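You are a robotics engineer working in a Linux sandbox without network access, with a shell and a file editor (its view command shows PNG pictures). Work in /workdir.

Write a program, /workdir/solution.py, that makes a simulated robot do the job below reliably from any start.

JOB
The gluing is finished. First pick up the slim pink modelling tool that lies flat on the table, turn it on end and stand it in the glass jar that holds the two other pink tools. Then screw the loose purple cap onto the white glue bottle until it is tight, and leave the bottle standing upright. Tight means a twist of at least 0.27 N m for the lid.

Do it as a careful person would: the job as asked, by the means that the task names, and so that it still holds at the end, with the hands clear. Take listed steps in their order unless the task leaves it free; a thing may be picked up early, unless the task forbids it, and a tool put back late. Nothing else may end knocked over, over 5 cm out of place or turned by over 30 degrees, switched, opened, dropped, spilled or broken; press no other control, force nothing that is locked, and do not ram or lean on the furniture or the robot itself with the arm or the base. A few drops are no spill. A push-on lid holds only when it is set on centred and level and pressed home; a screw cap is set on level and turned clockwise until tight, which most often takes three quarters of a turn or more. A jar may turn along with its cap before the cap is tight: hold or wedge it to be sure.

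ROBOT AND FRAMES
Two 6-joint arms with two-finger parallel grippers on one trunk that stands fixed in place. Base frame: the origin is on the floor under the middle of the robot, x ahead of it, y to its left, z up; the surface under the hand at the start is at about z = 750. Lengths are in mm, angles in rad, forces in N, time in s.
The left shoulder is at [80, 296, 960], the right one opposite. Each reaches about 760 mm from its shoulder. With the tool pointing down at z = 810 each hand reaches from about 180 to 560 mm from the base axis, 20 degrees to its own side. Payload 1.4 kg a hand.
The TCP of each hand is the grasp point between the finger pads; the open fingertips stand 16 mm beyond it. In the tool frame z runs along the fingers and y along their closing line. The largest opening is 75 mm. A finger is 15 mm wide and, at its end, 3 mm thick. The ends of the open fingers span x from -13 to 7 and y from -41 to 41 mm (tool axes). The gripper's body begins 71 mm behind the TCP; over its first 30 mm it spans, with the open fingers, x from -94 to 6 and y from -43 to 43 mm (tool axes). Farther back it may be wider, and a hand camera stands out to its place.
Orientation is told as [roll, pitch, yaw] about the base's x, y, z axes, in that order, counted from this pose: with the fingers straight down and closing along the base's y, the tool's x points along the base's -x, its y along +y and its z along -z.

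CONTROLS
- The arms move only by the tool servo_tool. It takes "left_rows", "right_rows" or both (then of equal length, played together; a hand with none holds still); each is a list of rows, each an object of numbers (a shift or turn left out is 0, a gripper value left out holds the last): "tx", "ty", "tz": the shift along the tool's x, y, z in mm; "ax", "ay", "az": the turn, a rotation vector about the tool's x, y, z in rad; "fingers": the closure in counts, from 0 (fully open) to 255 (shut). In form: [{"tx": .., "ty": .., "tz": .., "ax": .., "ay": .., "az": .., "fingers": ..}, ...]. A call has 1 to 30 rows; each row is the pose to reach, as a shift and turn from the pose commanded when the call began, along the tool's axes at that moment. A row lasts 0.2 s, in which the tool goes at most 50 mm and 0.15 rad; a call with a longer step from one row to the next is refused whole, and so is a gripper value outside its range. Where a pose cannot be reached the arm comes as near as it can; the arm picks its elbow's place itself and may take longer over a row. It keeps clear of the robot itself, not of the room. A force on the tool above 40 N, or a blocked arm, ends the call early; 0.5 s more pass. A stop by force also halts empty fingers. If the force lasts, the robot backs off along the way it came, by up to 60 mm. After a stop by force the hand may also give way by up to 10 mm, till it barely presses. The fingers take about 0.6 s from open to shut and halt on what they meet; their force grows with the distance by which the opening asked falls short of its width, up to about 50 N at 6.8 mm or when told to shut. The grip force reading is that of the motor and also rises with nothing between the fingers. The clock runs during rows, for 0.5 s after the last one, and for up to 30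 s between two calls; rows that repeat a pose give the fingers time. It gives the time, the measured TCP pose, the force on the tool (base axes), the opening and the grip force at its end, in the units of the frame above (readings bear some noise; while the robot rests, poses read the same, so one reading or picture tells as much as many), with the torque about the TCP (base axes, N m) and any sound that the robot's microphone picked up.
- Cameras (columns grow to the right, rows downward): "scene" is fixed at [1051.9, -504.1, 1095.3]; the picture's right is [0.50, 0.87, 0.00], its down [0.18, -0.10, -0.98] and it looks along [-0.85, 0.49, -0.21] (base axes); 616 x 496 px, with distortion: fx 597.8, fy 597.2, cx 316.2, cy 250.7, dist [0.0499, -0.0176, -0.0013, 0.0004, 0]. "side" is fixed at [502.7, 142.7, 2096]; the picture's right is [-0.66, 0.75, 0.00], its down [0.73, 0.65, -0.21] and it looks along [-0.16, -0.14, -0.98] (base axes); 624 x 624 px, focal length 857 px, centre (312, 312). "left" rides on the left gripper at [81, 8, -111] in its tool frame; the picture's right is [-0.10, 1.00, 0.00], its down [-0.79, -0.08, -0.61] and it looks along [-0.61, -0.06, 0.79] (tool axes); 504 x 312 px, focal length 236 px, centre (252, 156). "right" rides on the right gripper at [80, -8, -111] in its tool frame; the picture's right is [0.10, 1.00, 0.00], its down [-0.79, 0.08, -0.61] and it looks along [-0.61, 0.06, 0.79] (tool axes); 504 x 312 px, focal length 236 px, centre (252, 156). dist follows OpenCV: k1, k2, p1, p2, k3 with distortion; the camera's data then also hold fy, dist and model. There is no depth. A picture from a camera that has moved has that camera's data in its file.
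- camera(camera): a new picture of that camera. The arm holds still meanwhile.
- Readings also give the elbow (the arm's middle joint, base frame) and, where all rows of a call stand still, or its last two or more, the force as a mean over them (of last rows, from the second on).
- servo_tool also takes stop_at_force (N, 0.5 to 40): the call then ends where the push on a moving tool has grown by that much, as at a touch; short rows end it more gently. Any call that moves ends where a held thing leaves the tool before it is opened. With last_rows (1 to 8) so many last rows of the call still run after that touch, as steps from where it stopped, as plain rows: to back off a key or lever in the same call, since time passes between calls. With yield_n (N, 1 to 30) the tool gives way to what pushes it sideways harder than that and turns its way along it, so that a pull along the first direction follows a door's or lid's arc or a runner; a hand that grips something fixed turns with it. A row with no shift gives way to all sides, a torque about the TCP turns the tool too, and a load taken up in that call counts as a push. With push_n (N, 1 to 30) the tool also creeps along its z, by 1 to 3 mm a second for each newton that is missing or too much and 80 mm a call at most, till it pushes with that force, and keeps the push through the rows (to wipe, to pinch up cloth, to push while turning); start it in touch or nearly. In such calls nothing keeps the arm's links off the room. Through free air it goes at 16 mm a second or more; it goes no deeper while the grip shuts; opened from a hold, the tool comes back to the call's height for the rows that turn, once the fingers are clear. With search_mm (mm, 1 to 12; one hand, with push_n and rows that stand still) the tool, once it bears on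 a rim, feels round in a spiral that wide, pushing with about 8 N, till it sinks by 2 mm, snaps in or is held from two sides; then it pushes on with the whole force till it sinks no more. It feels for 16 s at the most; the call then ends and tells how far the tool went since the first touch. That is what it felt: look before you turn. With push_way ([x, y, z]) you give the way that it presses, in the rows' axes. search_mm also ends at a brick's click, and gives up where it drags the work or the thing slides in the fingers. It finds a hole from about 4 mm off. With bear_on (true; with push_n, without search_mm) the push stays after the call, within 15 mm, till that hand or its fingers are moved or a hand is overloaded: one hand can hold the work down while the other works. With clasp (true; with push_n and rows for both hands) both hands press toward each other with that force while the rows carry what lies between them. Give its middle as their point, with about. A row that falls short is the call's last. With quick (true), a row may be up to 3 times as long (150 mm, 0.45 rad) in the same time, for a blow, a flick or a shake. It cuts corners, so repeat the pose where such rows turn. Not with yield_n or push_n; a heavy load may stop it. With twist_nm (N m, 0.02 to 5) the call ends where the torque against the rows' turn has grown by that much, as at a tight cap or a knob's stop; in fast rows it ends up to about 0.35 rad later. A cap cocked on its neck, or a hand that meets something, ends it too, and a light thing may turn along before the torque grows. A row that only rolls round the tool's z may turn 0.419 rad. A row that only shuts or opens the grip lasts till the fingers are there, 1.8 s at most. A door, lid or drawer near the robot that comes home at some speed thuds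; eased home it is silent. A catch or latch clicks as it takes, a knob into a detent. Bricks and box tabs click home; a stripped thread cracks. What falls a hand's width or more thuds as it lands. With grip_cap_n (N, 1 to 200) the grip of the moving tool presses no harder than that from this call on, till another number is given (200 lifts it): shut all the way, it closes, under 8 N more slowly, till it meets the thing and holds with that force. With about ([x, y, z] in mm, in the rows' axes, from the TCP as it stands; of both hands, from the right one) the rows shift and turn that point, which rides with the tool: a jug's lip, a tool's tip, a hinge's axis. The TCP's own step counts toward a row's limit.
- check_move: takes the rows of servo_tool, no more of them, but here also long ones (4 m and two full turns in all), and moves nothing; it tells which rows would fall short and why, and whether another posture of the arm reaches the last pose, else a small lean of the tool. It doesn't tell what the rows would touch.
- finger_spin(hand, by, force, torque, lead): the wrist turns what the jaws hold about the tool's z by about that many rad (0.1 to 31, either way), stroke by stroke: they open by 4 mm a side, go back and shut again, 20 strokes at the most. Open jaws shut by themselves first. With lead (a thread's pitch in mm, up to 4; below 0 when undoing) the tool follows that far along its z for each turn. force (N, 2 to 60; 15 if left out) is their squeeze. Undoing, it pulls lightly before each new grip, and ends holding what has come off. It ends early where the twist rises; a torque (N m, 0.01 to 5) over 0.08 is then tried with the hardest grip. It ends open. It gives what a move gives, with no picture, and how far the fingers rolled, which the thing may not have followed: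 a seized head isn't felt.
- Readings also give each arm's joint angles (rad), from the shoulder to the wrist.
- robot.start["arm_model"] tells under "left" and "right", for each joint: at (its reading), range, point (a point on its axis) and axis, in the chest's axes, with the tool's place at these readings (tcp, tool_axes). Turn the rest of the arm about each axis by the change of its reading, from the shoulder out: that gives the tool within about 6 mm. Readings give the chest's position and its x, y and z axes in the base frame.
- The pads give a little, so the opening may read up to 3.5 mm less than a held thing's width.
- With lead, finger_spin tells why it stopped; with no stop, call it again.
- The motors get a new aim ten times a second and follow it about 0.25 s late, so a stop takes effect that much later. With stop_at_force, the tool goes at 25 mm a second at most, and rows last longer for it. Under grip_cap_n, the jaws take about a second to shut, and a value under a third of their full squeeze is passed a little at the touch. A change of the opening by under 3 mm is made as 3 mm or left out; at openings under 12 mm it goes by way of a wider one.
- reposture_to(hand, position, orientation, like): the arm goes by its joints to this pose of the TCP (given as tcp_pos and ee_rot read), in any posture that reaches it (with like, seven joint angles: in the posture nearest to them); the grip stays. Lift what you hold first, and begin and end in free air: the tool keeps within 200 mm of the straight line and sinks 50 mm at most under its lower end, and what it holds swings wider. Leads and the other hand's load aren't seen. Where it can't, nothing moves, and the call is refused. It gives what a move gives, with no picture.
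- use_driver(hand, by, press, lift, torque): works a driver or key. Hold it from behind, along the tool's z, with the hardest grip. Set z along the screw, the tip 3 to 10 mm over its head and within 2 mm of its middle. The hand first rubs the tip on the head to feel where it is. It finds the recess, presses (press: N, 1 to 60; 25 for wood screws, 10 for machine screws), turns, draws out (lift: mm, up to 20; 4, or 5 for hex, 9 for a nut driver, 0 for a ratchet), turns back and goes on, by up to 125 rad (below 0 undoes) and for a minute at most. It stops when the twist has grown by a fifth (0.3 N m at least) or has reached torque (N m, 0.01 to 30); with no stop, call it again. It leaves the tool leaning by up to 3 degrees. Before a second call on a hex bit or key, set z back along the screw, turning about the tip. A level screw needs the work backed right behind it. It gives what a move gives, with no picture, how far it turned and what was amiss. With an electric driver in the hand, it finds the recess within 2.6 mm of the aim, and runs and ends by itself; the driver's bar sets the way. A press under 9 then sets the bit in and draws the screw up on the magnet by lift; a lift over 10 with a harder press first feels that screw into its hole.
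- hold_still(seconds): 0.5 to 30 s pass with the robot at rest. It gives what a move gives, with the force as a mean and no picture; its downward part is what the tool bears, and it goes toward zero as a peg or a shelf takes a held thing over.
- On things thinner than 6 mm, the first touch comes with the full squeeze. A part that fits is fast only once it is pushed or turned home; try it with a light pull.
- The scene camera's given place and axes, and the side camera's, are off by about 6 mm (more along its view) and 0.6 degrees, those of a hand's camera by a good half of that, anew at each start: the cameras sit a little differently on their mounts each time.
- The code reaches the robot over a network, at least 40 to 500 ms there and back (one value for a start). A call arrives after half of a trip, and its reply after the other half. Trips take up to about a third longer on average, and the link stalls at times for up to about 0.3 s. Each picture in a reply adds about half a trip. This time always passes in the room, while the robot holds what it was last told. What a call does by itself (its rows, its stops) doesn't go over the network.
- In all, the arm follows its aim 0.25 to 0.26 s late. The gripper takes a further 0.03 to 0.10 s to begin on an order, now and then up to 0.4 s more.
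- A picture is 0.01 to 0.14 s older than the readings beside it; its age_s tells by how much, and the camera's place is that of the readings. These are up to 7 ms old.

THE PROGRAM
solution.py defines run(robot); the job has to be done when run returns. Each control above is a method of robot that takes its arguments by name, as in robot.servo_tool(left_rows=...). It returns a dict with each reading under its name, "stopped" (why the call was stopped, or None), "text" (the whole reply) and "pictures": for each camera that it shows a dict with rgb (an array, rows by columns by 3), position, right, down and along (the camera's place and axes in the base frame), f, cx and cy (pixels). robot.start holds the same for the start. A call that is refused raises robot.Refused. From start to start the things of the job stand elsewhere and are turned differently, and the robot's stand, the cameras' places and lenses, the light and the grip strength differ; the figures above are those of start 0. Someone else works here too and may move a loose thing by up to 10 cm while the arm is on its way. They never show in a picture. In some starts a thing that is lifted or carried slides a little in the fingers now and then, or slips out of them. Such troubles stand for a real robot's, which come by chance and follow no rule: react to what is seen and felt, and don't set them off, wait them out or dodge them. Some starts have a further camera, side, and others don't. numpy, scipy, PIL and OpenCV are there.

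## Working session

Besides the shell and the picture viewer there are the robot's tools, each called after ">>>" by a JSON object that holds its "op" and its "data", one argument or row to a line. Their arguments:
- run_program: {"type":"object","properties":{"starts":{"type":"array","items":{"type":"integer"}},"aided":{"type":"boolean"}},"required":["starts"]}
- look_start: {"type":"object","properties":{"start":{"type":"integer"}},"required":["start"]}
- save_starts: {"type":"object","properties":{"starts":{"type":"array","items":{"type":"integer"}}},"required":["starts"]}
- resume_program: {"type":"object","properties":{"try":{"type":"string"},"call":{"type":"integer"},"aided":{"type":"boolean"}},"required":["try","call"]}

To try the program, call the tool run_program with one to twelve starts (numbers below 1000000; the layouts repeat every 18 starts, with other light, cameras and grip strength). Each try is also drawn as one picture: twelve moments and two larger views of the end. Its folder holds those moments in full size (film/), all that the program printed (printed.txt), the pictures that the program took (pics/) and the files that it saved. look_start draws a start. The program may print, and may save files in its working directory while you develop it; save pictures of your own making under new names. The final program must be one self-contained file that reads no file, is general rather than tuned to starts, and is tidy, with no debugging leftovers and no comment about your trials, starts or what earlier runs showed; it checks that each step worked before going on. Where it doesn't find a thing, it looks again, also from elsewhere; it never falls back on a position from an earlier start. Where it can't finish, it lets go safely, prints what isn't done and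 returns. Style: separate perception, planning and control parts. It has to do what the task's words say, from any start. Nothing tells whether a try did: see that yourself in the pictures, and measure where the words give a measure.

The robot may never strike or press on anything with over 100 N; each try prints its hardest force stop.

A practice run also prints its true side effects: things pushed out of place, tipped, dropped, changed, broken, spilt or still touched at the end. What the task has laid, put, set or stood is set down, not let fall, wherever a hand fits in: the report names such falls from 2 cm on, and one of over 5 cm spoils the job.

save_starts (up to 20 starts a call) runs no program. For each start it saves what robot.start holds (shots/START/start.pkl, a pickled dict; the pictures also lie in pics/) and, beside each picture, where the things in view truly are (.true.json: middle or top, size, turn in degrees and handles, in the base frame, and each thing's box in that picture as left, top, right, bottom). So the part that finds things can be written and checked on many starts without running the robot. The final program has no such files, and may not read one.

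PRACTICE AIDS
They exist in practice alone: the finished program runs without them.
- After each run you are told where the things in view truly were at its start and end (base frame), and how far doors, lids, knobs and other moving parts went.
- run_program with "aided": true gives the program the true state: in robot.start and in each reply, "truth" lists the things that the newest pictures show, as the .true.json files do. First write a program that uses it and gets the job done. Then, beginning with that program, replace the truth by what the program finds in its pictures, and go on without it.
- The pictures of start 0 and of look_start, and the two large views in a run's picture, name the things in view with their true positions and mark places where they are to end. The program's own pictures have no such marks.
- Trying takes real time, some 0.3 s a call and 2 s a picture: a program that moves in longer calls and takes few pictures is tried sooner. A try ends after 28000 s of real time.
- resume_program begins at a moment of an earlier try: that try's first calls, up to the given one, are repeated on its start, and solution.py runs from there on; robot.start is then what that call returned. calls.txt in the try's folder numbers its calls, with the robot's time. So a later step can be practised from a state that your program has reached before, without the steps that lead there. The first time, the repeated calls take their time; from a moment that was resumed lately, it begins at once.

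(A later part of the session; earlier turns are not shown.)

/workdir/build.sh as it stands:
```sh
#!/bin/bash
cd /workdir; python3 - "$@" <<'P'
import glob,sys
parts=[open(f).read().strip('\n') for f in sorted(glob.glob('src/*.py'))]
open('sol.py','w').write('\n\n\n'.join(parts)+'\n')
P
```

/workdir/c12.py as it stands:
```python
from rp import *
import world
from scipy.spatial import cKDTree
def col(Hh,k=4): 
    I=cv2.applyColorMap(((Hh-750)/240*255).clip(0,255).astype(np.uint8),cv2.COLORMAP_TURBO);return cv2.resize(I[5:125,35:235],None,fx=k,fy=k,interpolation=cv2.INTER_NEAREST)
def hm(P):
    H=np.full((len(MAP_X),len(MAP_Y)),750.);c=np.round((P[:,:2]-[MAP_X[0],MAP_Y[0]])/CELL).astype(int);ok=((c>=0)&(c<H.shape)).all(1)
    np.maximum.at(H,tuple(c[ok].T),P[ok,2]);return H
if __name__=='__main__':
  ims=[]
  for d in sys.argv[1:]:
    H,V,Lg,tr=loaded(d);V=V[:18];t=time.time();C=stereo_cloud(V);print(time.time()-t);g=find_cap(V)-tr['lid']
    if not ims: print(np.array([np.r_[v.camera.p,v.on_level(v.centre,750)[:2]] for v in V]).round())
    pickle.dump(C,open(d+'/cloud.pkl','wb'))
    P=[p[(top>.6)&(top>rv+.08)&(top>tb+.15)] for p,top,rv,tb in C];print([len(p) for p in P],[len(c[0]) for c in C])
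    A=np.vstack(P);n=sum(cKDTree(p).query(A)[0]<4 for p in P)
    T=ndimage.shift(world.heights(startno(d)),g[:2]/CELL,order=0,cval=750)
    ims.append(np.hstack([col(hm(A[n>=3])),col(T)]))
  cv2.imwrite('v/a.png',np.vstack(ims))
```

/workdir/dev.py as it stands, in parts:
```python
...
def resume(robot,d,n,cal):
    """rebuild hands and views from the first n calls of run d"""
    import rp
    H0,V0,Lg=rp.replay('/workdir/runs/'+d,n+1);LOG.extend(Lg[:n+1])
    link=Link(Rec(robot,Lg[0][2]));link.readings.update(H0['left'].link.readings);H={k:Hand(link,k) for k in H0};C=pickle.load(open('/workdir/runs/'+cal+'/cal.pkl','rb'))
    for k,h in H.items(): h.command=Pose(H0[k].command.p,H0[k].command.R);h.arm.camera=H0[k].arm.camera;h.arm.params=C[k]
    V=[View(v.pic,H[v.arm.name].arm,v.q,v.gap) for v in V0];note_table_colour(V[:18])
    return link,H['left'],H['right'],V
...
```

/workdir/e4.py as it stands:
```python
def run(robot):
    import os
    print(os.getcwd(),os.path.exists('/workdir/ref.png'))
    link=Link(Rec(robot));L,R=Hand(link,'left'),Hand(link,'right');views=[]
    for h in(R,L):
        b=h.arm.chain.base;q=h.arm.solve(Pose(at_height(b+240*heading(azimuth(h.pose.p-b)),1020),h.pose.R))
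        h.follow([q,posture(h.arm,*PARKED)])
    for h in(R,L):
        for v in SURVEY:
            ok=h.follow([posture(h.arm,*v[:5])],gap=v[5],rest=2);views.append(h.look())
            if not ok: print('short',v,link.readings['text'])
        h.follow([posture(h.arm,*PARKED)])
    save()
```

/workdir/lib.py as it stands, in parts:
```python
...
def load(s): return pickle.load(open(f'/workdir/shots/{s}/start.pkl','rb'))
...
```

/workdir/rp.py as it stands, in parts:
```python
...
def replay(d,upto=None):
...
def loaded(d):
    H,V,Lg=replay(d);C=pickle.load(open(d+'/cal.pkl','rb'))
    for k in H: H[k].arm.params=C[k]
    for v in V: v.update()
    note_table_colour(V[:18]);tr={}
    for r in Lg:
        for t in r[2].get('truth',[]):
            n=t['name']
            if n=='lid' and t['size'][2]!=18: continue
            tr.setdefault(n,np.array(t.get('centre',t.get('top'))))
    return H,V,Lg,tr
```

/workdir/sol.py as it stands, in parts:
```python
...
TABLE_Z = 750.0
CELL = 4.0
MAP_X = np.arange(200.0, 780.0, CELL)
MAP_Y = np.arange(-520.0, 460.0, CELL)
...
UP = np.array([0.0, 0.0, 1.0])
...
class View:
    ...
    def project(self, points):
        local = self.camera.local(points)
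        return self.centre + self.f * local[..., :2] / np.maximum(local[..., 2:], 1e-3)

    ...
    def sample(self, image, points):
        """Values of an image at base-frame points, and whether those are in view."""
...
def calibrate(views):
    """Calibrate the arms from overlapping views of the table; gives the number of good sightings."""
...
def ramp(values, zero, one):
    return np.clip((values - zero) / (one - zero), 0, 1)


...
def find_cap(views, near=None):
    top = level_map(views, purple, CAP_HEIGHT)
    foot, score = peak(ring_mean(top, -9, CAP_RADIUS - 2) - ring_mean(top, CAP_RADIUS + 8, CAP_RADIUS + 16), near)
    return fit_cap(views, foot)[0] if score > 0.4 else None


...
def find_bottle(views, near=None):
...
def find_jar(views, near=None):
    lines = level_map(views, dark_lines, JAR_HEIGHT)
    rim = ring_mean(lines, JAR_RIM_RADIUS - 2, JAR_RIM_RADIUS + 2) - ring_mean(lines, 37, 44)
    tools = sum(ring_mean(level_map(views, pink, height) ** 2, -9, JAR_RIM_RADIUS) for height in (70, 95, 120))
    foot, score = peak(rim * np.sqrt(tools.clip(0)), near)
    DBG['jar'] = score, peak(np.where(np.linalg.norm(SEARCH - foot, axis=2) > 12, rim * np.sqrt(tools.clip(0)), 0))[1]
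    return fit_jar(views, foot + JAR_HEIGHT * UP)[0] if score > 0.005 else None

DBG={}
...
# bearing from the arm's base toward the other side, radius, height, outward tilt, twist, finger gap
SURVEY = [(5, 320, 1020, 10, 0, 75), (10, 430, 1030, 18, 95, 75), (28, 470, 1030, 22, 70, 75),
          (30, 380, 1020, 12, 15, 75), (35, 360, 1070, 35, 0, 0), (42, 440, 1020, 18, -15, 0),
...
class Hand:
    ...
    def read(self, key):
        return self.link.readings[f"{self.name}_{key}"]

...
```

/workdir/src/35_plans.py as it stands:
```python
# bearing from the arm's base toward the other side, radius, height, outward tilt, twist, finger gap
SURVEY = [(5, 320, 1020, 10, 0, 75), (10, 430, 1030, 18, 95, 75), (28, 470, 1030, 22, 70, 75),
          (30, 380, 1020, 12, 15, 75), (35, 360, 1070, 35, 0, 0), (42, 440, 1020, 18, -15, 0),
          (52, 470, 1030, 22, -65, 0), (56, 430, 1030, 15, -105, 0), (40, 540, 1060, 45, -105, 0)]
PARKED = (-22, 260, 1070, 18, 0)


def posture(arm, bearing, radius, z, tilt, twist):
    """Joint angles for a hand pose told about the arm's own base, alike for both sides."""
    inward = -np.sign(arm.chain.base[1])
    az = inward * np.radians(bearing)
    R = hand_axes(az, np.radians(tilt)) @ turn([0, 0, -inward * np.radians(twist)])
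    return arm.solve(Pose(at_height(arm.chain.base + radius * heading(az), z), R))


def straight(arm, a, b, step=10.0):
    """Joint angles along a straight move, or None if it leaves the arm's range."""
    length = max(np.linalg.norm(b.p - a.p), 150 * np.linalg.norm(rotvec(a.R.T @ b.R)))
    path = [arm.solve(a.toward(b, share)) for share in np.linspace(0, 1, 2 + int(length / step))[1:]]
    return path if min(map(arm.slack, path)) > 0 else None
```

```bash
cd /workdir; python - <<'EOF'
s=open('src/35_plans.py').read()
a=s.index('SURVEY = [');b=s.index('PARKED')
s=s[:a]+'''SURVEY = [(-8, 280, 1025, 6, 0, 75), (-5, 370, 1030, 14, 15, 75), (-2, 430, 1040, 20, 60, 75),
          (8, 430, 1040, 20, 100, 75), (20, 440, 1030, 18, 108, 0), (28, 470, 1035, 22, 70, 0),
          (22, 370, 1025, 13, 45, 0), (16, 290, 1020, 6, 15, 0), (18, 220, 1020, 2, -5, 0),
          (42, 260, 1020, 4, 0, 0), (36, 360, 1030, 14, 0, 0), (42, 440, 1030, 19, -15, 0),
          (52, 470, 1030, 22, -65, 0), (56, 430, 1030, 15, -105, 0), (40, 470, 1035, 22, -105, 0),
          (22, 440, 1035, 20, -100, 0)]
'''+s[b:]
open('src/35_plans.py','w').write(s)
EOF
sh build.sh; cat sol.py dev.py e4.py > solution.py; sed -i 's/note_table_colour(V\[:18\])/note_table_colour(V[:32])/' dev.py rp.py
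```

```text
(no output)
```

>>> {"op": "run_program", "data": {
  "starts": [0,1,4,5,10,15,20,27],
  "aided": true
}}

```text
start 0: the program ran to its end; ended at 103 s after 68 calls; force stops 0; side effects: none; picture: runs/017_start0/film.png
truly, at the start (base frame, mm): spoon modelling tool middle [501.0, -53.0, 754.0], turned 78.0 degrees; tool jar top [540.0, 61.0, 756.0], turned 111.0 degrees; glue bottle middle [460.0, 236.0, 826.0], turned 96.0 degrees; paint brush middle [341.0, 194.0, 837.0], turned 90.0 degrees; paint brush middle [334.0, 150.0, 838.0], turned 91.0 degrees; paint brush middle [376.0, 165.0, 837.0], turned 90.0 degrees; brush cup middle [350.0, 170.0, 795.0], turned 90.0 degrees; banding wheel plate middle [385.0, 335.0, 800.0], turned to -0.0 degrees (shut 0.0, open 360.0); banding wheel middle [385.0, 335.0, 770.0], turned 90.0 degrees; clear plastic bag middle [402.0, -232.0, 770.0]; white clay ball middle [397.0, -256.0, 772.0]; lid middle [420.0, 110.0, 759.0], turned 90.0 degrees; lid middle [545.0, -210.0, 969.0], turned 130.0 degrees; blue paint pot lid middle [522.0, 312.0, 779.0], turned 90.0 degrees; yellow paint pot lid middle [535.0, 200.0, 779.0], turned 90.0 degrees; blue paint pot middle [522.0, 312.0, 765.0], turned 90.0 degrees
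truly, at the end (base frame, mm): spoon modelling tool middle [501.0, -53.0, 754.0], turned 78.0 degrees; tool jar top [540.0, 61.0, 756.0], turned 111.0 degrees; glue bottle middle [460.0, 236.0, 826.0], turned 96.0 degrees; banding wheel plate middle [385.0, 335.0, 800.0], turned to -0.0 degrees (shut 0.0, open 360.0); paint brush middle [341.0, 194.0, 837.0], turned 90.0 degrees; lid middle [545.0, -210.0, 969.0], turned 130.0 degrees; resin lamp middle [405.0, 560.0, 795.0], turned 90.0 degrees; banding wheel middle [385.0, 335.0, 770.0], turned 90.0 degrees; clear plastic bag middle [402.0, -232.0, 770.0]; paint brush middle [376.0, 165.0, 837.0], turned 90.0 degrees; paint brush middle [334.0, 150.0, 838.0], turned 91.0 degrees; white clay ball middle [397.0, -256.0, 772.0]; brush cup middle [350.0, 170.0, 795.0], turned 90.0 degrees; resin lamp drawer middle [442.0, 560.0, 774.0], slid to 0.0 (shut 0.0, open 100.0); blue paint pot lid middle [522.0, 312.0, 779.0], turned 90.0 degrees; water bottle middle [545.0, -210.0, 862.0], turned 130.0 degrees
truly, parts that move: banding wheel plate turns from 0 (shut) to 360 (open) degrees: -0 at the start, -0 to -0 on the way, -0 at the end; resin lamp drawer slides from 0 (shut) to 100 (open) mm: 0 at the start, 0 to 0 on the way, 0 at the end; pink booklet cover turns from 0 (shut) to 178 (open) degrees: -0 at the start, -0 to -0 on the way, -0 at the end
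/workdir/runs/017_start0 True

start 1: the program ran to its end; ended at 103 s after 68 calls; force stops 0; side effects: none; picture: runs/017_start1/film.png
truly, at the start (base frame, mm): spoon modelling tool middle [451.0, -53.0, 754.0], turned 78.0 degrees; tool jar top [490.0, 61.0, 756.0], turned 111.0 degrees; glue bottle middle [392.0, 178.0, 826.0], turned 93.0 degrees; white clay ball middle [347.0, -256.0, 772.0]; water bottle middle [495.0, -210.0, 862.0], turned 130.0 degrees; clear plastic bag middle [352.0, -232.0, 770.0]; lid middle [495.0, -210.0, 969.0], turned 130.0 degrees; paint brush middle [291.0, 194.0, 837.0], turned 90.0 degrees; paint brush middle [284.0, 150.0, 838.0], turned 91.0 degrees; paint brush middle [326.0, 165.0, 837.0], turned 90.0 degrees; brush cup middle [300.0, 170.0, 795.0], turned 90.0 degrees; pink booklet cover middle [280.0, -139.0, 753.0], turned to -0.0 degrees (shut 0.0, open 178.0); pink booklet middle [280.0, -138.0, 751.0], turned -74.0 degrees; sunflower bead middle [388.0, -94.0, 757.0], turned 114.0 degrees; torn brown paper middle [331.0, -84.0, 750.0], its own corners [[419.0, -107.0, 751.0], [399.0, -23.0, 750.0], [243.0, -60.0, 750.0], [264.0, -145.0, 750.0]], 100% lying open; candle glass middle [530.0, -98.0, 780.0], turned 90.0 degrees
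truly, at the end (base frame, mm): spoon modelling tool middle [451.0, -53.0, 754.0], turned 78.0 degrees; tool jar top [490.0, 61.0, 756.0], turned 111.0 degrees; glue bottle middle [392.0, 178.0, 826.0], turned 93.0 degrees; banding wheel plate middle [335.0, 335.0, 800.0], turned to -0.0 degrees (shut 0.0, open 360.0); lid middle [495.0, -210.0, 969.0], turned 130.0 degrees; paint brush middle [291.0, 194.0, 837.0], turned 90.0 degrees; resin lamp middle [355.0, 560.0, 795.0], turned 90.0 degrees; banding wheel middle [335.0, 335.0, 770.0], turned 90.0 degrees; resin lamp button middle [390.0, 610.0, 843.0], slid to -0.0 (shut 0.0, open 2.0); clear plastic bag middle [352.0, -232.0, 770.0]; paint brush middle [326.0, 165.0, 837.0], turned 90.0 degrees; white clay ball middle [347.0, -256.0, 772.0]; paint brush middle [284.0, 150.0, 838.0], turned 91.0 degrees; resin pot lid middle [478.0, 441.0, 779.0], turned 90.0 degrees; blue paint pot lid middle [472.0, 312.0, 779.0], turned 90.0 degrees; resin lamp drawer middle [392.0, 560.0, 774.0], slid to 0.0 (shut 0.0, open 100.0)
truly, parts that move: pink booklet cover turns from 0 (shut) to 178 (open) degrees: -0 at the start, -0 to -0 on the way, -0 at the end; banding wheel plate turns from 0 (shut) to 360 (open) degrees: -0 at the start, -0 to -0 on the way, -0 at the end; resin lamp button slides from 0 (shut) to 2 (open) mm: -0 at the start, -0 to -0 on the way, -0 at the end; resin lamp drawer slides from 0 (shut) to 100 (open) mm: 0 at the start, 0 to 0 on the way, 0 at the end
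/workdir/runs/017_start1 True

start 4: the program ran to its end; ended at 109 s after 68 calls; force stops 0; side effects: none; picture: runs/017_start4/film.png
truly, at the start (base frame, mm): spoon modelling tool middle [451.0, -103.0, 754.0], turned 78.0 degrees; tool jar top [490.0, 11.0, 756.0], turned 111.0 degrees; glue bottle middle [415.0, 177.0, 826.0], turned -121.0 degrees; paint brush middle [291.0, 144.0, 837.0], turned 90.0 degrees; paint brush middle [326.0, 115.0, 837.0], turned 90.0 degrees; paint brush middle [284.0, 100.0, 838.0], turned 91.0 degrees; brush cup middle [300.0, 120.0, 795.0], turned 90.0 degrees; banding wheel plate middle [335.0, 285.0, 800.0], turned to -0.0 degrees (shut 0.0, open 360.0); lid middle [495.0, -260.0, 969.0], turned 130.0 degrees; clear plastic bag middle [352.0, -282.0, 770.0]; white clay ball middle [347.0, -306.0, 772.0]; banding wheel middle [335.0, 285.0, 770.0], turned 90.0 degrees; lid middle [370.0, 60.0, 759.0], turned 90.0 degrees; yellow paint pot lid middle [485.0, 150.0, 779.0], turned 90.0 degrees; blue paint pot lid middle [472.0, 262.0, 779.0], turned 90.0 degrees; ball modelling tool middle [487.0, 16.0, 825.0], turned 116.0 degrees
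truly, at the end (base frame, mm): spoon modelling tool middle [451.0, -103.0, 754.0], turned 78.0 degrees; tool jar top [490.0, 11.0, 756.0], turned 111.0 degrees; glue bottle middle [415.0, 177.0, 826.0], turned -121.0 degrees; lid middle [495.0, -260.0, 969.0], turned 130.0 degrees; resin lamp middle [355.0, 510.0, 795.0], turned 90.0 degrees; banding wheel plate middle [335.0, 285.0, 800.0], turned to -0.0 degrees (shut 0.0, open 360.0); clear plastic bag middle [352.0, -282.0, 770.0]; white clay ball middle [347.0, -306.0, 772.0]; water bottle middle [495.0, -260.0, 862.0], turned 130.0 degrees; resin lamp drawer middle [392.0, 510.0, 774.0], slid to 0.0 (shut 0.0, open 100.0); banding wheel middle [335.0, 285.0, 770.0], turned 90.0 degrees; resin pot lid middle [478.0, 391.0, 779.0], turned 90.0 degrees; paint brush middle [291.0, 144.0, 837.0], turned 90.0 degrees; resin pot middle [478.0, 391.0, 765.0], turned 90.0 degrees; green paint pot lid middle [501.0, 331.0, 779.0], turned 90.0 degrees; blue paint pot lid middle [472.0, 262.0, 779.0], turned 90.0 degrees
truly, parts that move: banding wheel plate turns from 0 (shut) to 360 (open) degrees: -0 at the start, -0 to -0 on the way, -0 at the end; resin lamp drawer slides from 0 (shut) to 100 (open) mm: 0 at the start, 0 to 0 on the way, 0 at the end; pink booklet cover turns from 0 (shut) to 178 (open) degrees: -0 at the start, -0 to -0 on the way, -0 at the end; resin lamp button slides from 0 (shut) to 2 (open) mm: -0 at the start, -0 to -0 on the way, -0 at the end
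/workdir/runs/017_start4 True

start 5: the program ran to its end; ended at 109 s after 68 calls; force stops 0; side effects: none; picture: runs/017_start5/film.png
truly, at the start (base frame, mm): spoon modelling tool middle [551.0, -103.0, 754.0], turned 78.0 degrees; tool jar top [590.0, 11.0, 756.0], turned 111.0 degrees; glue bottle middle [492.0, 168.0, 826.0], turned 6.0 degrees; paint brush middle [391.0, 144.0, 837.0], turned 90.0 degrees; paint brush middle [384.0, 101.0, 838.0], turned 91.0 degrees; paint brush middle [425.0, 116.0, 837.0], turned 90.0 degrees; brush cup middle [400.0, 120.0, 795.0], turned 90.0 degrees; banding wheel plate middle [435.0, 285.0, 800.0], turned to -0.0 degrees (shut 0.0, open 360.0); clear plastic bag middle [452.0, -282.0, 770.0]; banding wheel middle [435.0, 285.0, 770.0], turned 90.0 degrees; white clay ball middle [447.0, -306.0, 772.0]; lid middle [470.0, 60.0, 759.0], turned 90.0 degrees; toothpick middle [345.0, -35.0, 751.0], turned 88.0 degrees; lid middle [595.0, -260.0, 969.0], turned 130.0 degrees; magenta clay pendant middle [381.0, -55.0, 755.0], turned 108.0 degrees; pink booklet cover middle [380.0, -189.0, 753.0], turned to -0.0 degrees (shut 0.0, open 178.0)
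truly, at the end (base frame, mm): spoon modelling tool middle [551.0, -103.0, 754.0], turned 78.0 degrees; tool jar top [590.0, 11.0, 756.0], turned 111.0 degrees; glue bottle middle [492.0, 168.0, 826.0], turned 6.0 degrees; resin lamp middle [455.0, 510.0, 795.0], turned 90.0 degrees; banding wheel plate middle [435.0, 285.0, 800.0], turned to -0.0 degrees (shut 0.0, open 360.0); clear plastic bag middle [452.0, -282.0, 770.0]; lid middle [595.0, -260.0, 969.0], turned 130.0 degrees; white clay ball middle [447.0, -306.0, 772.0]; paint brush middle [391.0, 144.0, 837.0], turned 90.0 degrees; banding wheel middle [435.0, 285.0, 770.0], turned 90.0 degrees; resin lamp drawer middle [492.0, 510.0, 774.0], slid to 0.0 (shut 0.0, open 100.0); paint brush middle [384.0, 101.0, 838.0], turned 91.0 degrees; paint brush middle [425.0, 116.0, 837.0], turned 90.0 degrees; pink booklet cover middle [380.0, -189.0, 753.0], turned to -0.0 degrees (shut 0.0, open 178.0); pink booklet middle [380.0, -188.0, 751.0], turned -74.0 degrees; water bottle middle [595.0, -260.0, 862.0], turned 130.0 degrees
truly, parts that move: banding wheel plate turns from 0 (shut) to 360 (open) degrees: -0 at the start, -0 to -0 on the way, -0 at the end; pink booklet cover turns from 0 (shut) to 178 (open) degrees: -0 at the start, -0 to -0 on the way, -0 at the end; resin lamp drawer slides from 0 (shut) to 100 (open) mm: 0 at the start, 0 to 0 on the way, 0 at the end; resin lamp button slides from 0 (shut) to 2 (open) mm: -0 at the start, -0 to -0 on the way, -0 at the end
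/workdir/runs/017_start5 True

start 10: the program ran to its end; ended at 113 s after 68 calls; force stops 0; side effects: none; picture: runs/017_start10/film.png
truly, at the start (base frame, mm): spoon modelling tool middle [551.0, -53.0, 754.0], turned 78.0 degrees; tool jar top [590.0, 61.0, 756.0], turned 111.0 degrees; glue bottle middle [509.0, 195.0, 826.0], turned -123.0 degrees; paint brush middle [384.0, 150.0, 838.0], turned 91.0 degrees; paint brush middle [391.0, 194.0, 837.0], turned 90.0 degrees; paint brush middle [426.0, 165.0, 837.0], turned 90.0 degrees; brush cup middle [400.0, 170.0, 795.0], turned 90.0 degrees; banding wheel plate middle [435.0, 335.0, 800.0], turned to -0.0 degrees (shut 0.0, open 360.0); toothpick middle [345.0, 15.0, 751.0], turned 88.0 degrees; lid middle [470.0, 110.0, 759.0], turned 90.0 degrees; clear plastic bag middle [452.0, -232.0, 770.0]; magenta clay pendant middle [381.0, -5.0, 755.0], turned 108.0 degrees; white clay ball middle [447.0, -256.0, 772.0]; banding wheel middle [435.0, 335.0, 770.0], turned 90.0 degrees; pendant cord end middle [358.0, -31.0, 751.0]; pendant cord middle [370.0, -48.0, 751.0]
truly, at the end (base frame, mm): spoon modelling tool middle [551.0, -53.0, 754.0], turned 78.0 degrees; tool jar top [590.0, 61.0, 756.0], turned 111.0 degrees; glue bottle middle [509.0, 195.0, 826.0], turned -123.0 degrees; banding wheel plate middle [435.0, 335.0, 800.0], turned to -0.0 degrees (shut 0.0, open 360.0); paint brush middle [391.0, 194.0, 837.0], turned 90.0 degrees; banding wheel middle [435.0, 335.0, 770.0], turned 90.0 degrees; resin lamp middle [455.0, 560.0, 795.0], turned 90.0 degrees; paint brush middle [384.0, 150.0, 838.0], turned 91.0 degrees; paint brush middle [426.0, 165.0, 837.0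], turned 90.0 degrees; clear plastic bag middle [452.0, -232.0, 770.0]; white clay ball middle [447.0, -256.0, 772.0]; lid middle [595.0, -210.0, 969.0], turned 130.0 degrees; brush cup middle [400.0, 170.0, 795.0], turned 90.0 degrees; blue paint pot lid middle [572.0, 312.0, 779.0], turned 90.0 degrees; ink pad lid middle [452.0, -625.0, 764.0], turned to -0.0 degrees (shut 0.0, open 175.0); ink pad middle [451.0, -625.0, 756.0], turned 90.0 degrees
truly, parts that move: banding wheel plate turns from 0 (shut) to 360 (open) degrees: -0 at the start, -0 to -0 on the way, -0 at the end; resin lamp drawer slides from 0 (shut) to 100 (open) mm: 0 at the start, 0 to 0 on the way, 0 at the end; ink pad lid turns from 0 (shut) to 175 (open) degrees: -0 at the start, -0 to -0 on the way, -0 at the end; pink booklet cover turns from 0 (shut) to 178 (open) degrees: -0 at the start, -0 to -0 on the way, -0 at the end; resin lamp button slides from 0 (shut) to 2 (open) mm: -0 at the start, -0 to -0 on the way, -0 at the end
/workdir/runs/017_start10 True

start 15: the program ran to its end; ended at 99 s after 68 calls; force stops 0; side effects: none; picture: runs/017_start15/film.png
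truly, at the start (base frame, mm): spoon modelling tool middle [501.0, -153.0, 754.0], turned 78.0 degrees; tool jar top [540.0, -39.0, 756.0], turned 111.0 degrees; glue bottle middle [462.0, 91.0, 826.0], turned -135.0 degrees; paint brush middle [334.0, 51.0, 838.0], turned 91.0 degrees; paint brush middle [341.0, 94.0, 837.0], turned 90.0 degrees; paint brush middle [376.0, 66.0, 837.0], turned 90.0 degrees; brush cup middle [350.0, 70.0, 795.0], turned 90.0 degrees; clear plastic bag middle [402.0, -332.0, 770.0]; banding wheel plate middle [385.0, 235.0, 800.0], turned to -0.0 degrees (shut 0.0, open 360.0); white clay ball middle [397.0, -356.0, 772.0]; lid middle [420.0, 10.0, 759.0], turned 90.0 degrees; toothpick middle [295.0, -85.0, 751.0], turned 88.0 degrees; banding wheel middle [385.0, 235.0, 770.0], turned 90.0 degrees; lid middle [545.0, -310.0, 969.0], turned 130.0 degrees; magenta clay pendant middle [331.0, -105.0, 755.0], turned 108.0 degrees; pendant cord end middle [308.0, -131.0, 751.0]
truly, at the end (base frame, mm): spoon modelling tool middle [501.0, -153.0, 754.0], turned 78.0 degrees; tool jar top [540.0, -39.0, 756.0], turned 111.0 degrees; glue bottle middle [462.0, 91.0, 826.0], turned -135.0 degrees; lid middle [545.0, -310.0, 969.0], turned 130.0 degrees; resin lamp middle [405.0, 460.0, 795.0], turned 90.0 degrees; resin lamp button middle [440.0, 510.0, 843.0], slid to -0.0 (shut 0.0, open 2.0); clear plastic bag middle [402.0, -332.0, 770.0]; white clay ball middle [397.0, -356.0, 772.0]; banding wheel plate middle [385.0, 235.0, 800.0], turned to -0.0 degrees (shut 0.0, open 360.0); resin lamp drawer middle [442.0, 460.0, 774.0], slid to 0.0 (shut 0.0, open 100.0); water bottle middle [545.0, -310.0, 862.0], turned 130.0 degrees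; pink booklet cover middle [330.0, -239.0, 753.0], turned to -0.0 degrees (shut 0.0, open 178.0); pink booklet middle [330.0, -238.0, 751.0], turned -74.0 degrees; banding wheel middle [385.0, 235.0, 770.0], turned 90.0 degrees; resin pot lid middle [528.0, 341.0, 779.0], turned 90.0 degrees; paint brush middle [341.0, 94.0, 837.0], turned 90.0 degrees
truly, parts that move: banding wheel plate turns from 0 (shut) to 360 (open) degrees: -0 at the start, -0 to -0 on the way, -0 at the end; resin lamp drawer slides from 0 (shut) to 100 (open) mm: 0 at the start, 0 to 0 on the way, 0 at the end; pink booklet cover turns from 0 (shut) to 178 (open) degrees: -0 at the start, -0 to -0 on the way, -0 at the end; resin lamp button slides from 0 (shut) to 2 (open) mm: -0 at the start, -0 to -0 on the way, -0 at the end
/workdir/runs/017_start15 True

start 20: the program ran to its end; ended at 103 s after 68 calls; force stops 0; side effects: none; picture: runs/017_start20/film.png
truly, at the start (base frame, mm): spoon modelling tool middle [501.0, -103.0, 754.0], turned 78.0 degrees; tool jar top [540.0, 11.0, 756.0], turned 111.0 degrees; glue bottle middle [453.0, 155.0, 826.0], turned 92.0 degrees; paint brush middle [341.0, 144.0, 837.0], turned 90.0 degrees; paint brush middle [375.0, 116.0, 837.0], turned 90.0 degrees; paint brush middle [334.0, 101.0, 838.0], turned 91.0 degrees; banding wheel plate middle [385.0, 285.0, 800.0], turned to -0.0 degrees (shut 0.0, open 360.0); brush cup middle [350.0, 120.0, 795.0], turned 90.0 degrees; clear plastic bag middle [402.0, -282.0, 770.0]; white clay ball middle [397.0, -306.0, 772.0]; blue paint pot lid middle [522.0, 262.0, 779.0], turned 90.0 degrees; lid middle [420.0, 60.0, 759.0], turned 90.0 degrees; blue paint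 pot middle [522.0, 262.0, 765.0], turned 90.0 degrees; lid middle [545.0, -260.0, 969.0], turned 130.0 degrees; yellow paint pot lid middle [535.0, 150.0, 779.0], turned 90.0 degrees; red paint pot lid middle [562.0, 208.0, 779.0], turned 90.0 degrees
truly, at the end (base frame, mm): spoon modelling tool middle [501.0, -103.0, 754.0], turned 78.0 degrees; tool jar top [540.0, 11.0, 756.0], turned 111.0 degrees; glue bottle middle [453.0, 155.0, 826.0], turned 92.0 degrees; resin lamp middle [405.0, 510.0, 795.0], turned 90.0 degrees; banding wheel plate middle [385.0, 285.0, 800.0], turned to -0.0 degrees (shut 0.0, open 360.0); lid middle [545.0, -260.0, 969.0], turned 130.0 degrees; clear plastic bag middle [402.0, -282.0, 770.0]; white clay ball middle [397.0, -306.0, 772.0]; paint brush middle [341.0, 144.0, 837.0], turned 90.0 degrees; resin lamp drawer middle [442.0, 510.0, 774.0], slid to 0.0 (shut 0.0, open 100.0); water bottle middle [545.0, -260.0, 862.0], turned 130.0 degrees; resin pot lid middle [528.0, 391.0, 779.0], turned 90.0 degrees; paint brush middle [375.0, 116.0, 837.0], turned 90.0 degrees; paint brush middle [334.0, 101.0, 838.0], turned 91.0 degrees; resin pot middle [528.0, 391.0, 765.0], turned 90.0 degrees; pink booklet cover middle [330.0, -189.0, 753.0], turned to -0.0 degrees (shut 0.0, open 178.0)
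truly, parts that move: banding wheel plate turns from 0 (shut) to 360 (open) degrees: -0 at the start, -0 to -0 on the way, -0 at the end; resin lamp button slides from 0 (shut) to 2 (open) mm: -0 at the start, -0 to -0 on the way, -0 at the end; resin lamp drawer slides from 0 (shut) to 100 (open) mm: 0 at the start, 0 to 0 on the way, 0 at the end; pink booklet cover turns from 0 (shut) to 178 (open) degrees: -0 at the start, -0 to -0 on the way, -0 at the end
/workdir/runs/017_start20 True

start 27: the program ran to its end; ended at 104 s after 68 calls; force stops 0; side effects: none; picture: runs/017_start27/film.png
truly, at the start (base frame, mm): spoon modelling tool middle [501.0, -53.0, 754.0], turned 78.0 degrees; tool jar top [540.0, 61.0, 756.0], turned 111.0 degrees; glue bottle middle [438.0, 228.0, 826.0], turned 142.0 degrees; paint brush middle [341.0, 194.0, 837.0], turned 90.0 degrees; paint brush middle [334.0, 150.0, 838.0], turned 91.0 degrees; paint brush middle [376.0, 165.0, 837.0], turned 90.0 degrees; banding wheel plate middle [385.0, 335.0, 800.0], turned to -0.0 degrees (shut 0.0, open 360.0); brush cup middle [350.0, 170.0, 795.0], turned 90.0 degrees; banding wheel middle [385.0, 335.0, 770.0], turned 90.0 degrees; clear plastic bag middle [402.0, -232.0, 770.0]; white clay ball middle [397.0, -256.0, 772.0]; lid middle [420.0, 110.0, 759.0], turned 90.0 degrees; lid middle [545.0, -210.0, 969.0], turned 130.0 degrees; blue paint pot lid middle [522.0, 312.0, 779.0], turned 90.0 degrees; yellow paint pot lid middle [535.0, 200.0, 779.0], turned 90.0 degrees; blue paint pot middle [522.0, 312.0, 765.0], turned 90.0 degrees
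truly, at the end (base frame, mm): spoon modelling tool middle [501.0, -53.0, 754.0], turned 78.0 degrees; tool jar top [540.0, 61.0, 756.0], turned 111.0 degrees; glue bottle middle [438.0, 228.0, 826.0], turned 142.0 degrees; banding wheel plate middle [385.0, 335.0, 800.0], turned to -0.0 degrees (shut 0.0, open 360.0); paint brush middle [341.0, 194.0, 837.0], turned 90.0 degrees; banding wheel middle [385.0, 335.0, 770.0], turned 90.0 degrees; resin lamp middle [405.0, 560.0, 795.0], turned 90.0 degrees; lid middle [545.0, -210.0, 969.0], turned 130.0 degrees; paint brush middle [376.0, 165.0, 837.0], turned 90.0 degrees; paint brush middle [334.0, 150.0, 838.0], turned 91.0 degrees; clear plastic bag middle [402.0, -232.0, 770.0]; resin lamp button middle [440.0, 610.0, 843.0], slid to -0.0 (shut 0.0, open 2.0); white clay ball middle [397.0, -256.0, 772.0]; brush cup middle [350.0, 170.0, 795.0], turned 90.0 degrees; resin lamp drawer middle [442.0, 560.0, 774.0], slid to 0.0 (shut 0.0, open 100.0); resin pot lid middle [528.0, 441.0, 779.0], turned 90.0 degrees
truly, parts that move: banding wheel plate turns from 0 (shut) to 360 (open) degrees: -0 at the start, -0 to -0 on the way, -0 at the end; resin lamp button slides from 0 (shut) to 2 (open) mm: -0 at the start, -0 to -0 on the way, -0 at the end; resin lamp drawer slides from 0 (shut) to 100 (open) mm: 0 at the start, 0 to 0 on the way, 0 at the end; pink booklet cover turns from 0 (shut) to 178 (open) degrees: -0 at the start, -0 to -0 on the way, -0 at the end
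/workdir/runs/017_start27 True
```

```bash
cd /workdir
cat > c1b.py <<'EOF'
from rp import *
cv2.setNumThreads(1)
for d in sys.argv[1:]:
    H,V,Lg=replay(d);V=V[:32];t=time.time();n=calibrate(V);t=time.time()-t
    pickle.dump({k:h.arm.params for k,h in H.items()},open(d+'/cal.pkl','wb'))
    H,V,Lg,tr=loaded(d);c,b,j=find_cap(V),find_bottle(V),find_jar(V)
    print(d[-12:],n,'%.0fs'%t,'cap',c-tr['lid']+9*UP,'bot',b-tr['glue bottle']-77*UP,'jar',j-tr['tool jar']-108*UP,np.array(DBG['bottle']+DBG['jar']))
EOF
export OMP_NUM_THREADS=1 OPENBLAS_NUM_THREADS=1
python c1b.py runs/017_start{0,1,4,5} & python c1b.py runs/017_start{10,15,20,27}; wait
sed -i 's/V=V\[:18\]/V=V[:32]/; /if not ims: print/d' c12.py; python c12.py runs/017_start{0,5}
```

```text
/017_start10 2450 15s cap [-9.08 -6.12  0.  ] bot [-7.18 -6.9  -2.14] jar [-10.32  -5.8   -3.9 ] [0.15 0.03 0.09 0.02]
/017_start15 2268 14s cap [ 5.8 -1.3  0. ] bot [ 6.88 -1.88 -0.64] jar [ 4.38 -1.12 -1.32] [0.27 0.04 0.14 0.02]
/017_start20 2263 15s cap [-4.38 -1.18  0.  ] bot [-3.62 -1.7   0.44] jar [-5.   -0.2  -0.42] [0.28 0.04 0.14 0.02]
/017_start27 2639 16s cap [-8.92  0.68  0.  ] bot [-8.92 -0.32  2.  ] jar [-10.32   1.5   -0.82] [0.12 0.03 0.09 0.01]
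s/017_start0 2599 15s cap [-12.    -2.32   0.  ] bot [-11.62  -2.88   1.2 ] jar [-12.62  -1.92  -0.25] [0.3  0.04 0.13 0.02]
s/017_start1 2746 15s cap [-1.12 -1.7   0.  ] bot [ 0.38 -2.    1.2 ] jar [-1.18 -1.38 -1.1 ] [0.21 0.03 0.11 0.02]
s/017_start4 2739 15s cap [-0.18  2.68  0.  ] bot [0.   3.12 0.42] jar [ 0.12  4.   -0.95] [0.19 0.02 0.11 0.02]
s/017_start5 2168 15s cap [ 0.38 -0.92  0.  ] bot [ 2.5 -1.  -1.5] jar [-0.08  0.82 -2.92] [0.25 0.04 0.11 0.02]
17.43407917022705
[104, 164, 115, 169, 123, 68, 237, 507, 254, 553, 684, 643, 313, 268, 81, 24, 423, 405, 427, 336, 423, 154, 196, 428, 237, 434, 243, 133, 362, 555, 133, 115] [3234, 3325, 2766, 3324, 4107, 4088, 4779, 4462, 4940, 5235, 5225, 5288, 4351, 4542, 4080, 2880, 4926, 3874, 3592, 3394, 3503, 4233, 3558, 4345, 4706, 4208, 4108, 2887, 3999, 4903, 4268, 3943]
16.16409420967102
[168, 286, 201, 196, 147, 182, 193, 454, 237, 303, 507, 341, 389, 381, 70, 2, 402, 519, 418, 274, 410, 265, 359, 462, 246, 438, 389, 189, 543, 355, 209, 125] [3034, 3740, 3107, 3965, 4464, 4545, 4756, 4476, 4800, 4650, 5328, 5266, 5031, 4740, 3541, 3254, 4964, 4679, 3852, 3817, 5642, 5250, 4303, 4674, 5454, 4557, 4582, 3527, 4014, 5995, 4466, 4830]
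```

View /workdir/v/a.png

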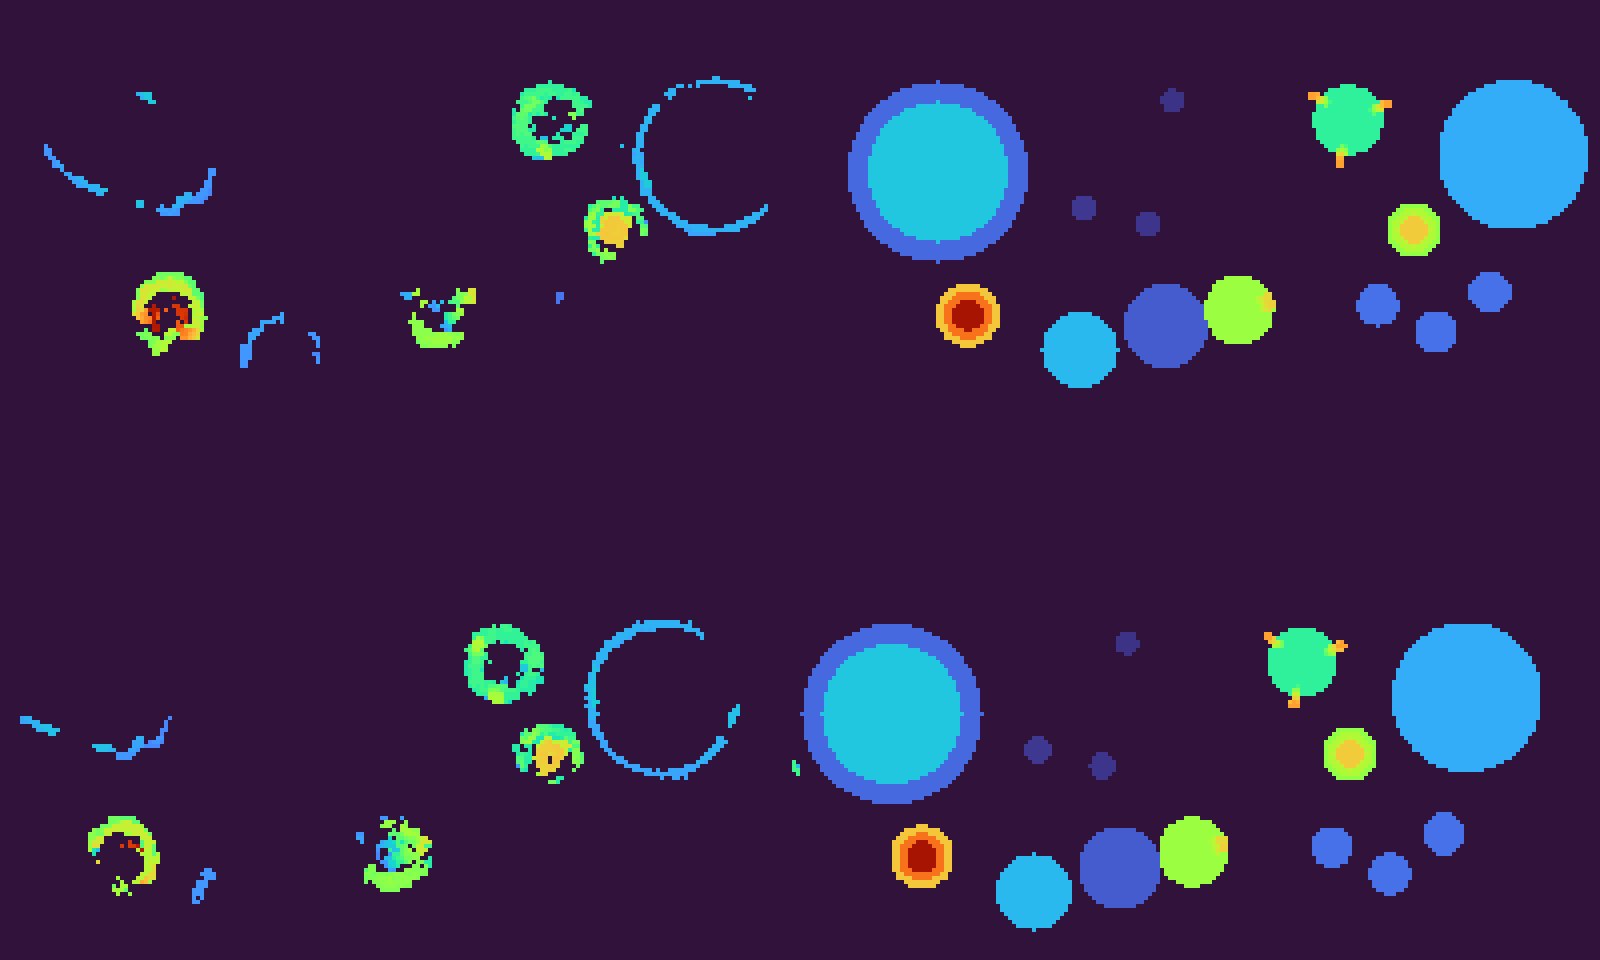

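```bash
cd /workdir; cat > c13.py <<'EOF'
from rp import *
d=sys.argv[1];H,V,Lg,tr=loaded(d);C=pickle.load(open(d+'/cloud.pkl','rb'));ims=[]
for i in map(int,sys.argv[2:]):
    v=V[i];I=v.rgb[...,::-1].copy();p,top,rv,tb=C[i];ok=(top>.5)&(p[:,2]>765)
    for (x,y),z in zip(v.project(p[ok]),p[ok,2]): I[int(y),int(x)]=cv2.applyColorMap(np.uint8([[np.clip((z-750)/240*255,0,255)]]),cv2.COLORMAP_TURBO)[0,0]
    ims.append(I)
cv2.imwrite('v/a.png',np.vstack([np.hstack(ims[i:i+3]) for i in range(0,len(ims),3)]))
EOF
python c13.py runs/017_start0 16 23 24 25 26 22 28 29 20
```

```text
(no output)
```

View /workdir/v/a.png

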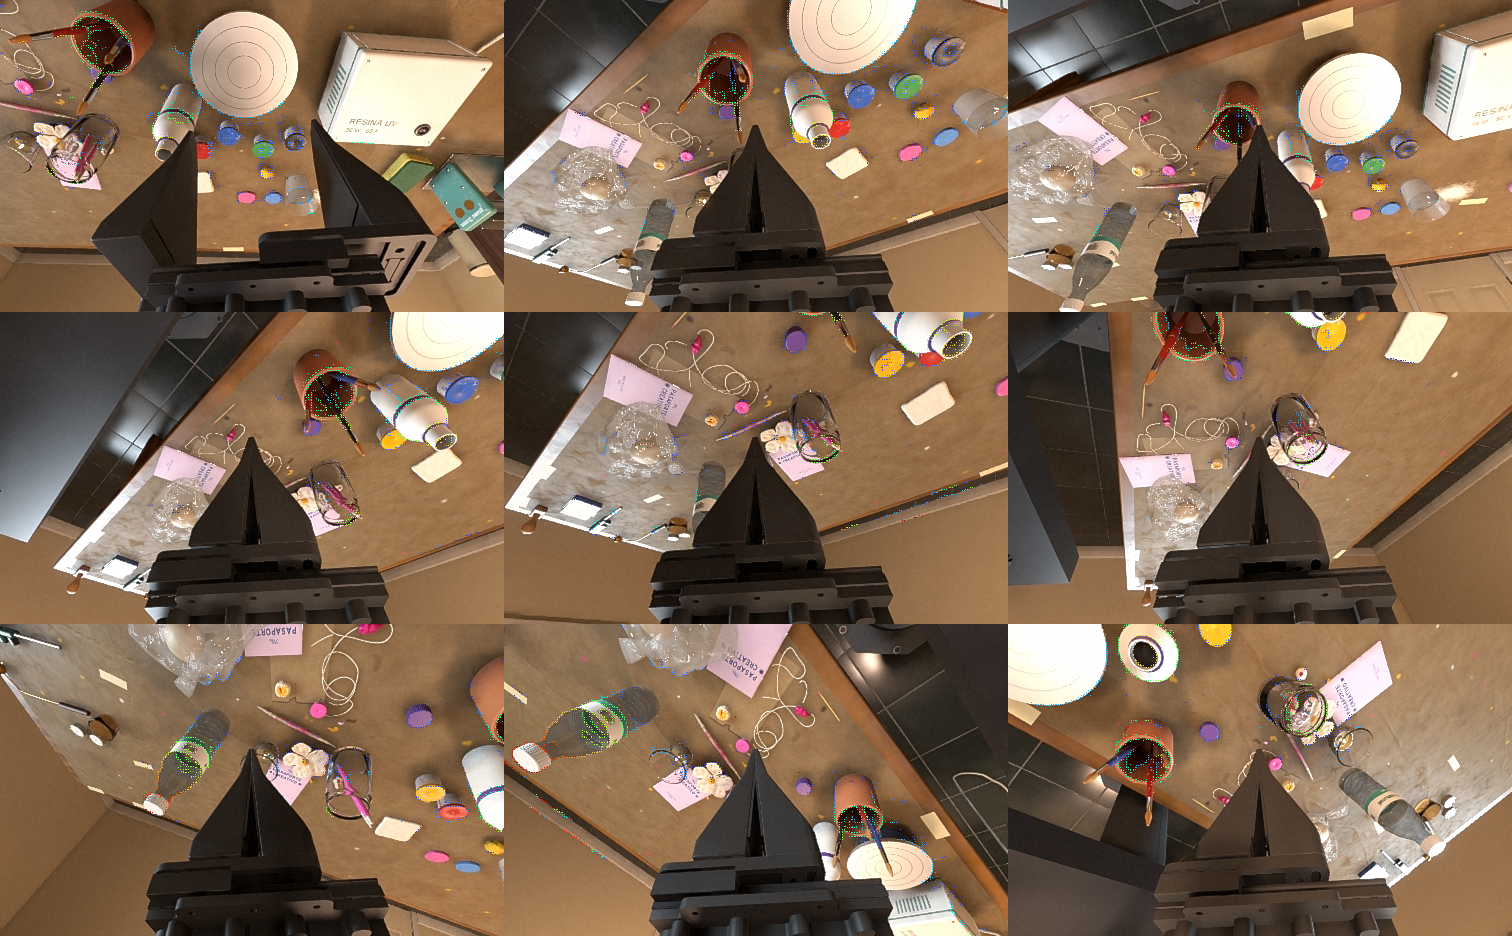

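```bash
cd /workdir; cat > c14.py <<'EOF'
from c12 import *
def thin(view):
    I=(view.logs*[100,100,45]+[128,128,0]).clip(0,255).astype(np.uint8)
    d=np.linalg.norm(cv2.GaussianBlur(I.astype(np.float32),(0,0),.7)-cv2.medianBlur(I,21),axis=2)
    return cv2.dilate(ramp(d,6,14),np.ones((3,3),np.uint8))
def vote(views):
    levels=TABLE_Z+CELL*np.arange(2,62);grid=np.stack(np.broadcast_arrays(MAP_X[:,None],MAP_Y,0.),-1)
    n=np.zeros((len(levels),)+grid.shape[:2],np.float32);s=n.copy();m=np.zeros(n.shape+(3,),np.float32);m2=m.copy()
    for v in views:
        I=np.dstack([thin(v),v.logs]).astype(np.float32)
        for k,z in enumerate(levels):
            val,seen=v.sample(I,grid+z*UP);w=seen*(np.linalg.norm(grid+z*UP-v.camera.p,axis=2)<430)
            n[k]+=w;s[k]+=w*val[...,0];m[k]+=(w*val[...,0])[...,None]*val[...,1:];m2[k]+=(w*val[...,0])[...,None]*val[...,1:]**2
    return levels,n,s,m2/(s[...,None]+1e-6)-(m/(s[...,None]+1e-6))**2
def top(levels,solid): return np.where(solid.any(0),levels[len(levels)-1-solid[::-1].argmax(0)],TABLE_Z)
if __name__=='__main__':
  ims=[]
  for d in sys.argv[1:]:
    H,V,Lg,tr=loaded(d);V=V[:32];t=time.time();lv,n,s,var=vote(V);print(time.time()-t);pickle.dump((lv,n,s,var),open(d+'/vote.pkl','wb'))
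    sc=s/(n+1.5);sd=np.sqrt(var.sum(-1).clip(0))
    ims.append(np.hstack([col(top(lv,sc>.72)),col(top(lv,(sc>.68)&(sd<.4)))]))
  cv2.imwrite('v/a.png',np.vstack(ims))
  cv2.imwrite('v/b.png',np.vstack([np.hstack([thin(V[j])*255 for j in r]) for r in((23,25),(26,20))]))
EOF
python c14.py runs/017_start{0,5}
```

```text
6.735357046127319
6.241196393966675[ WARN:0@13.810] global loadsave.cpp:1063 imwrite_ Unsupported depth image for selected encoder is fallbacked to CV_8U.
```

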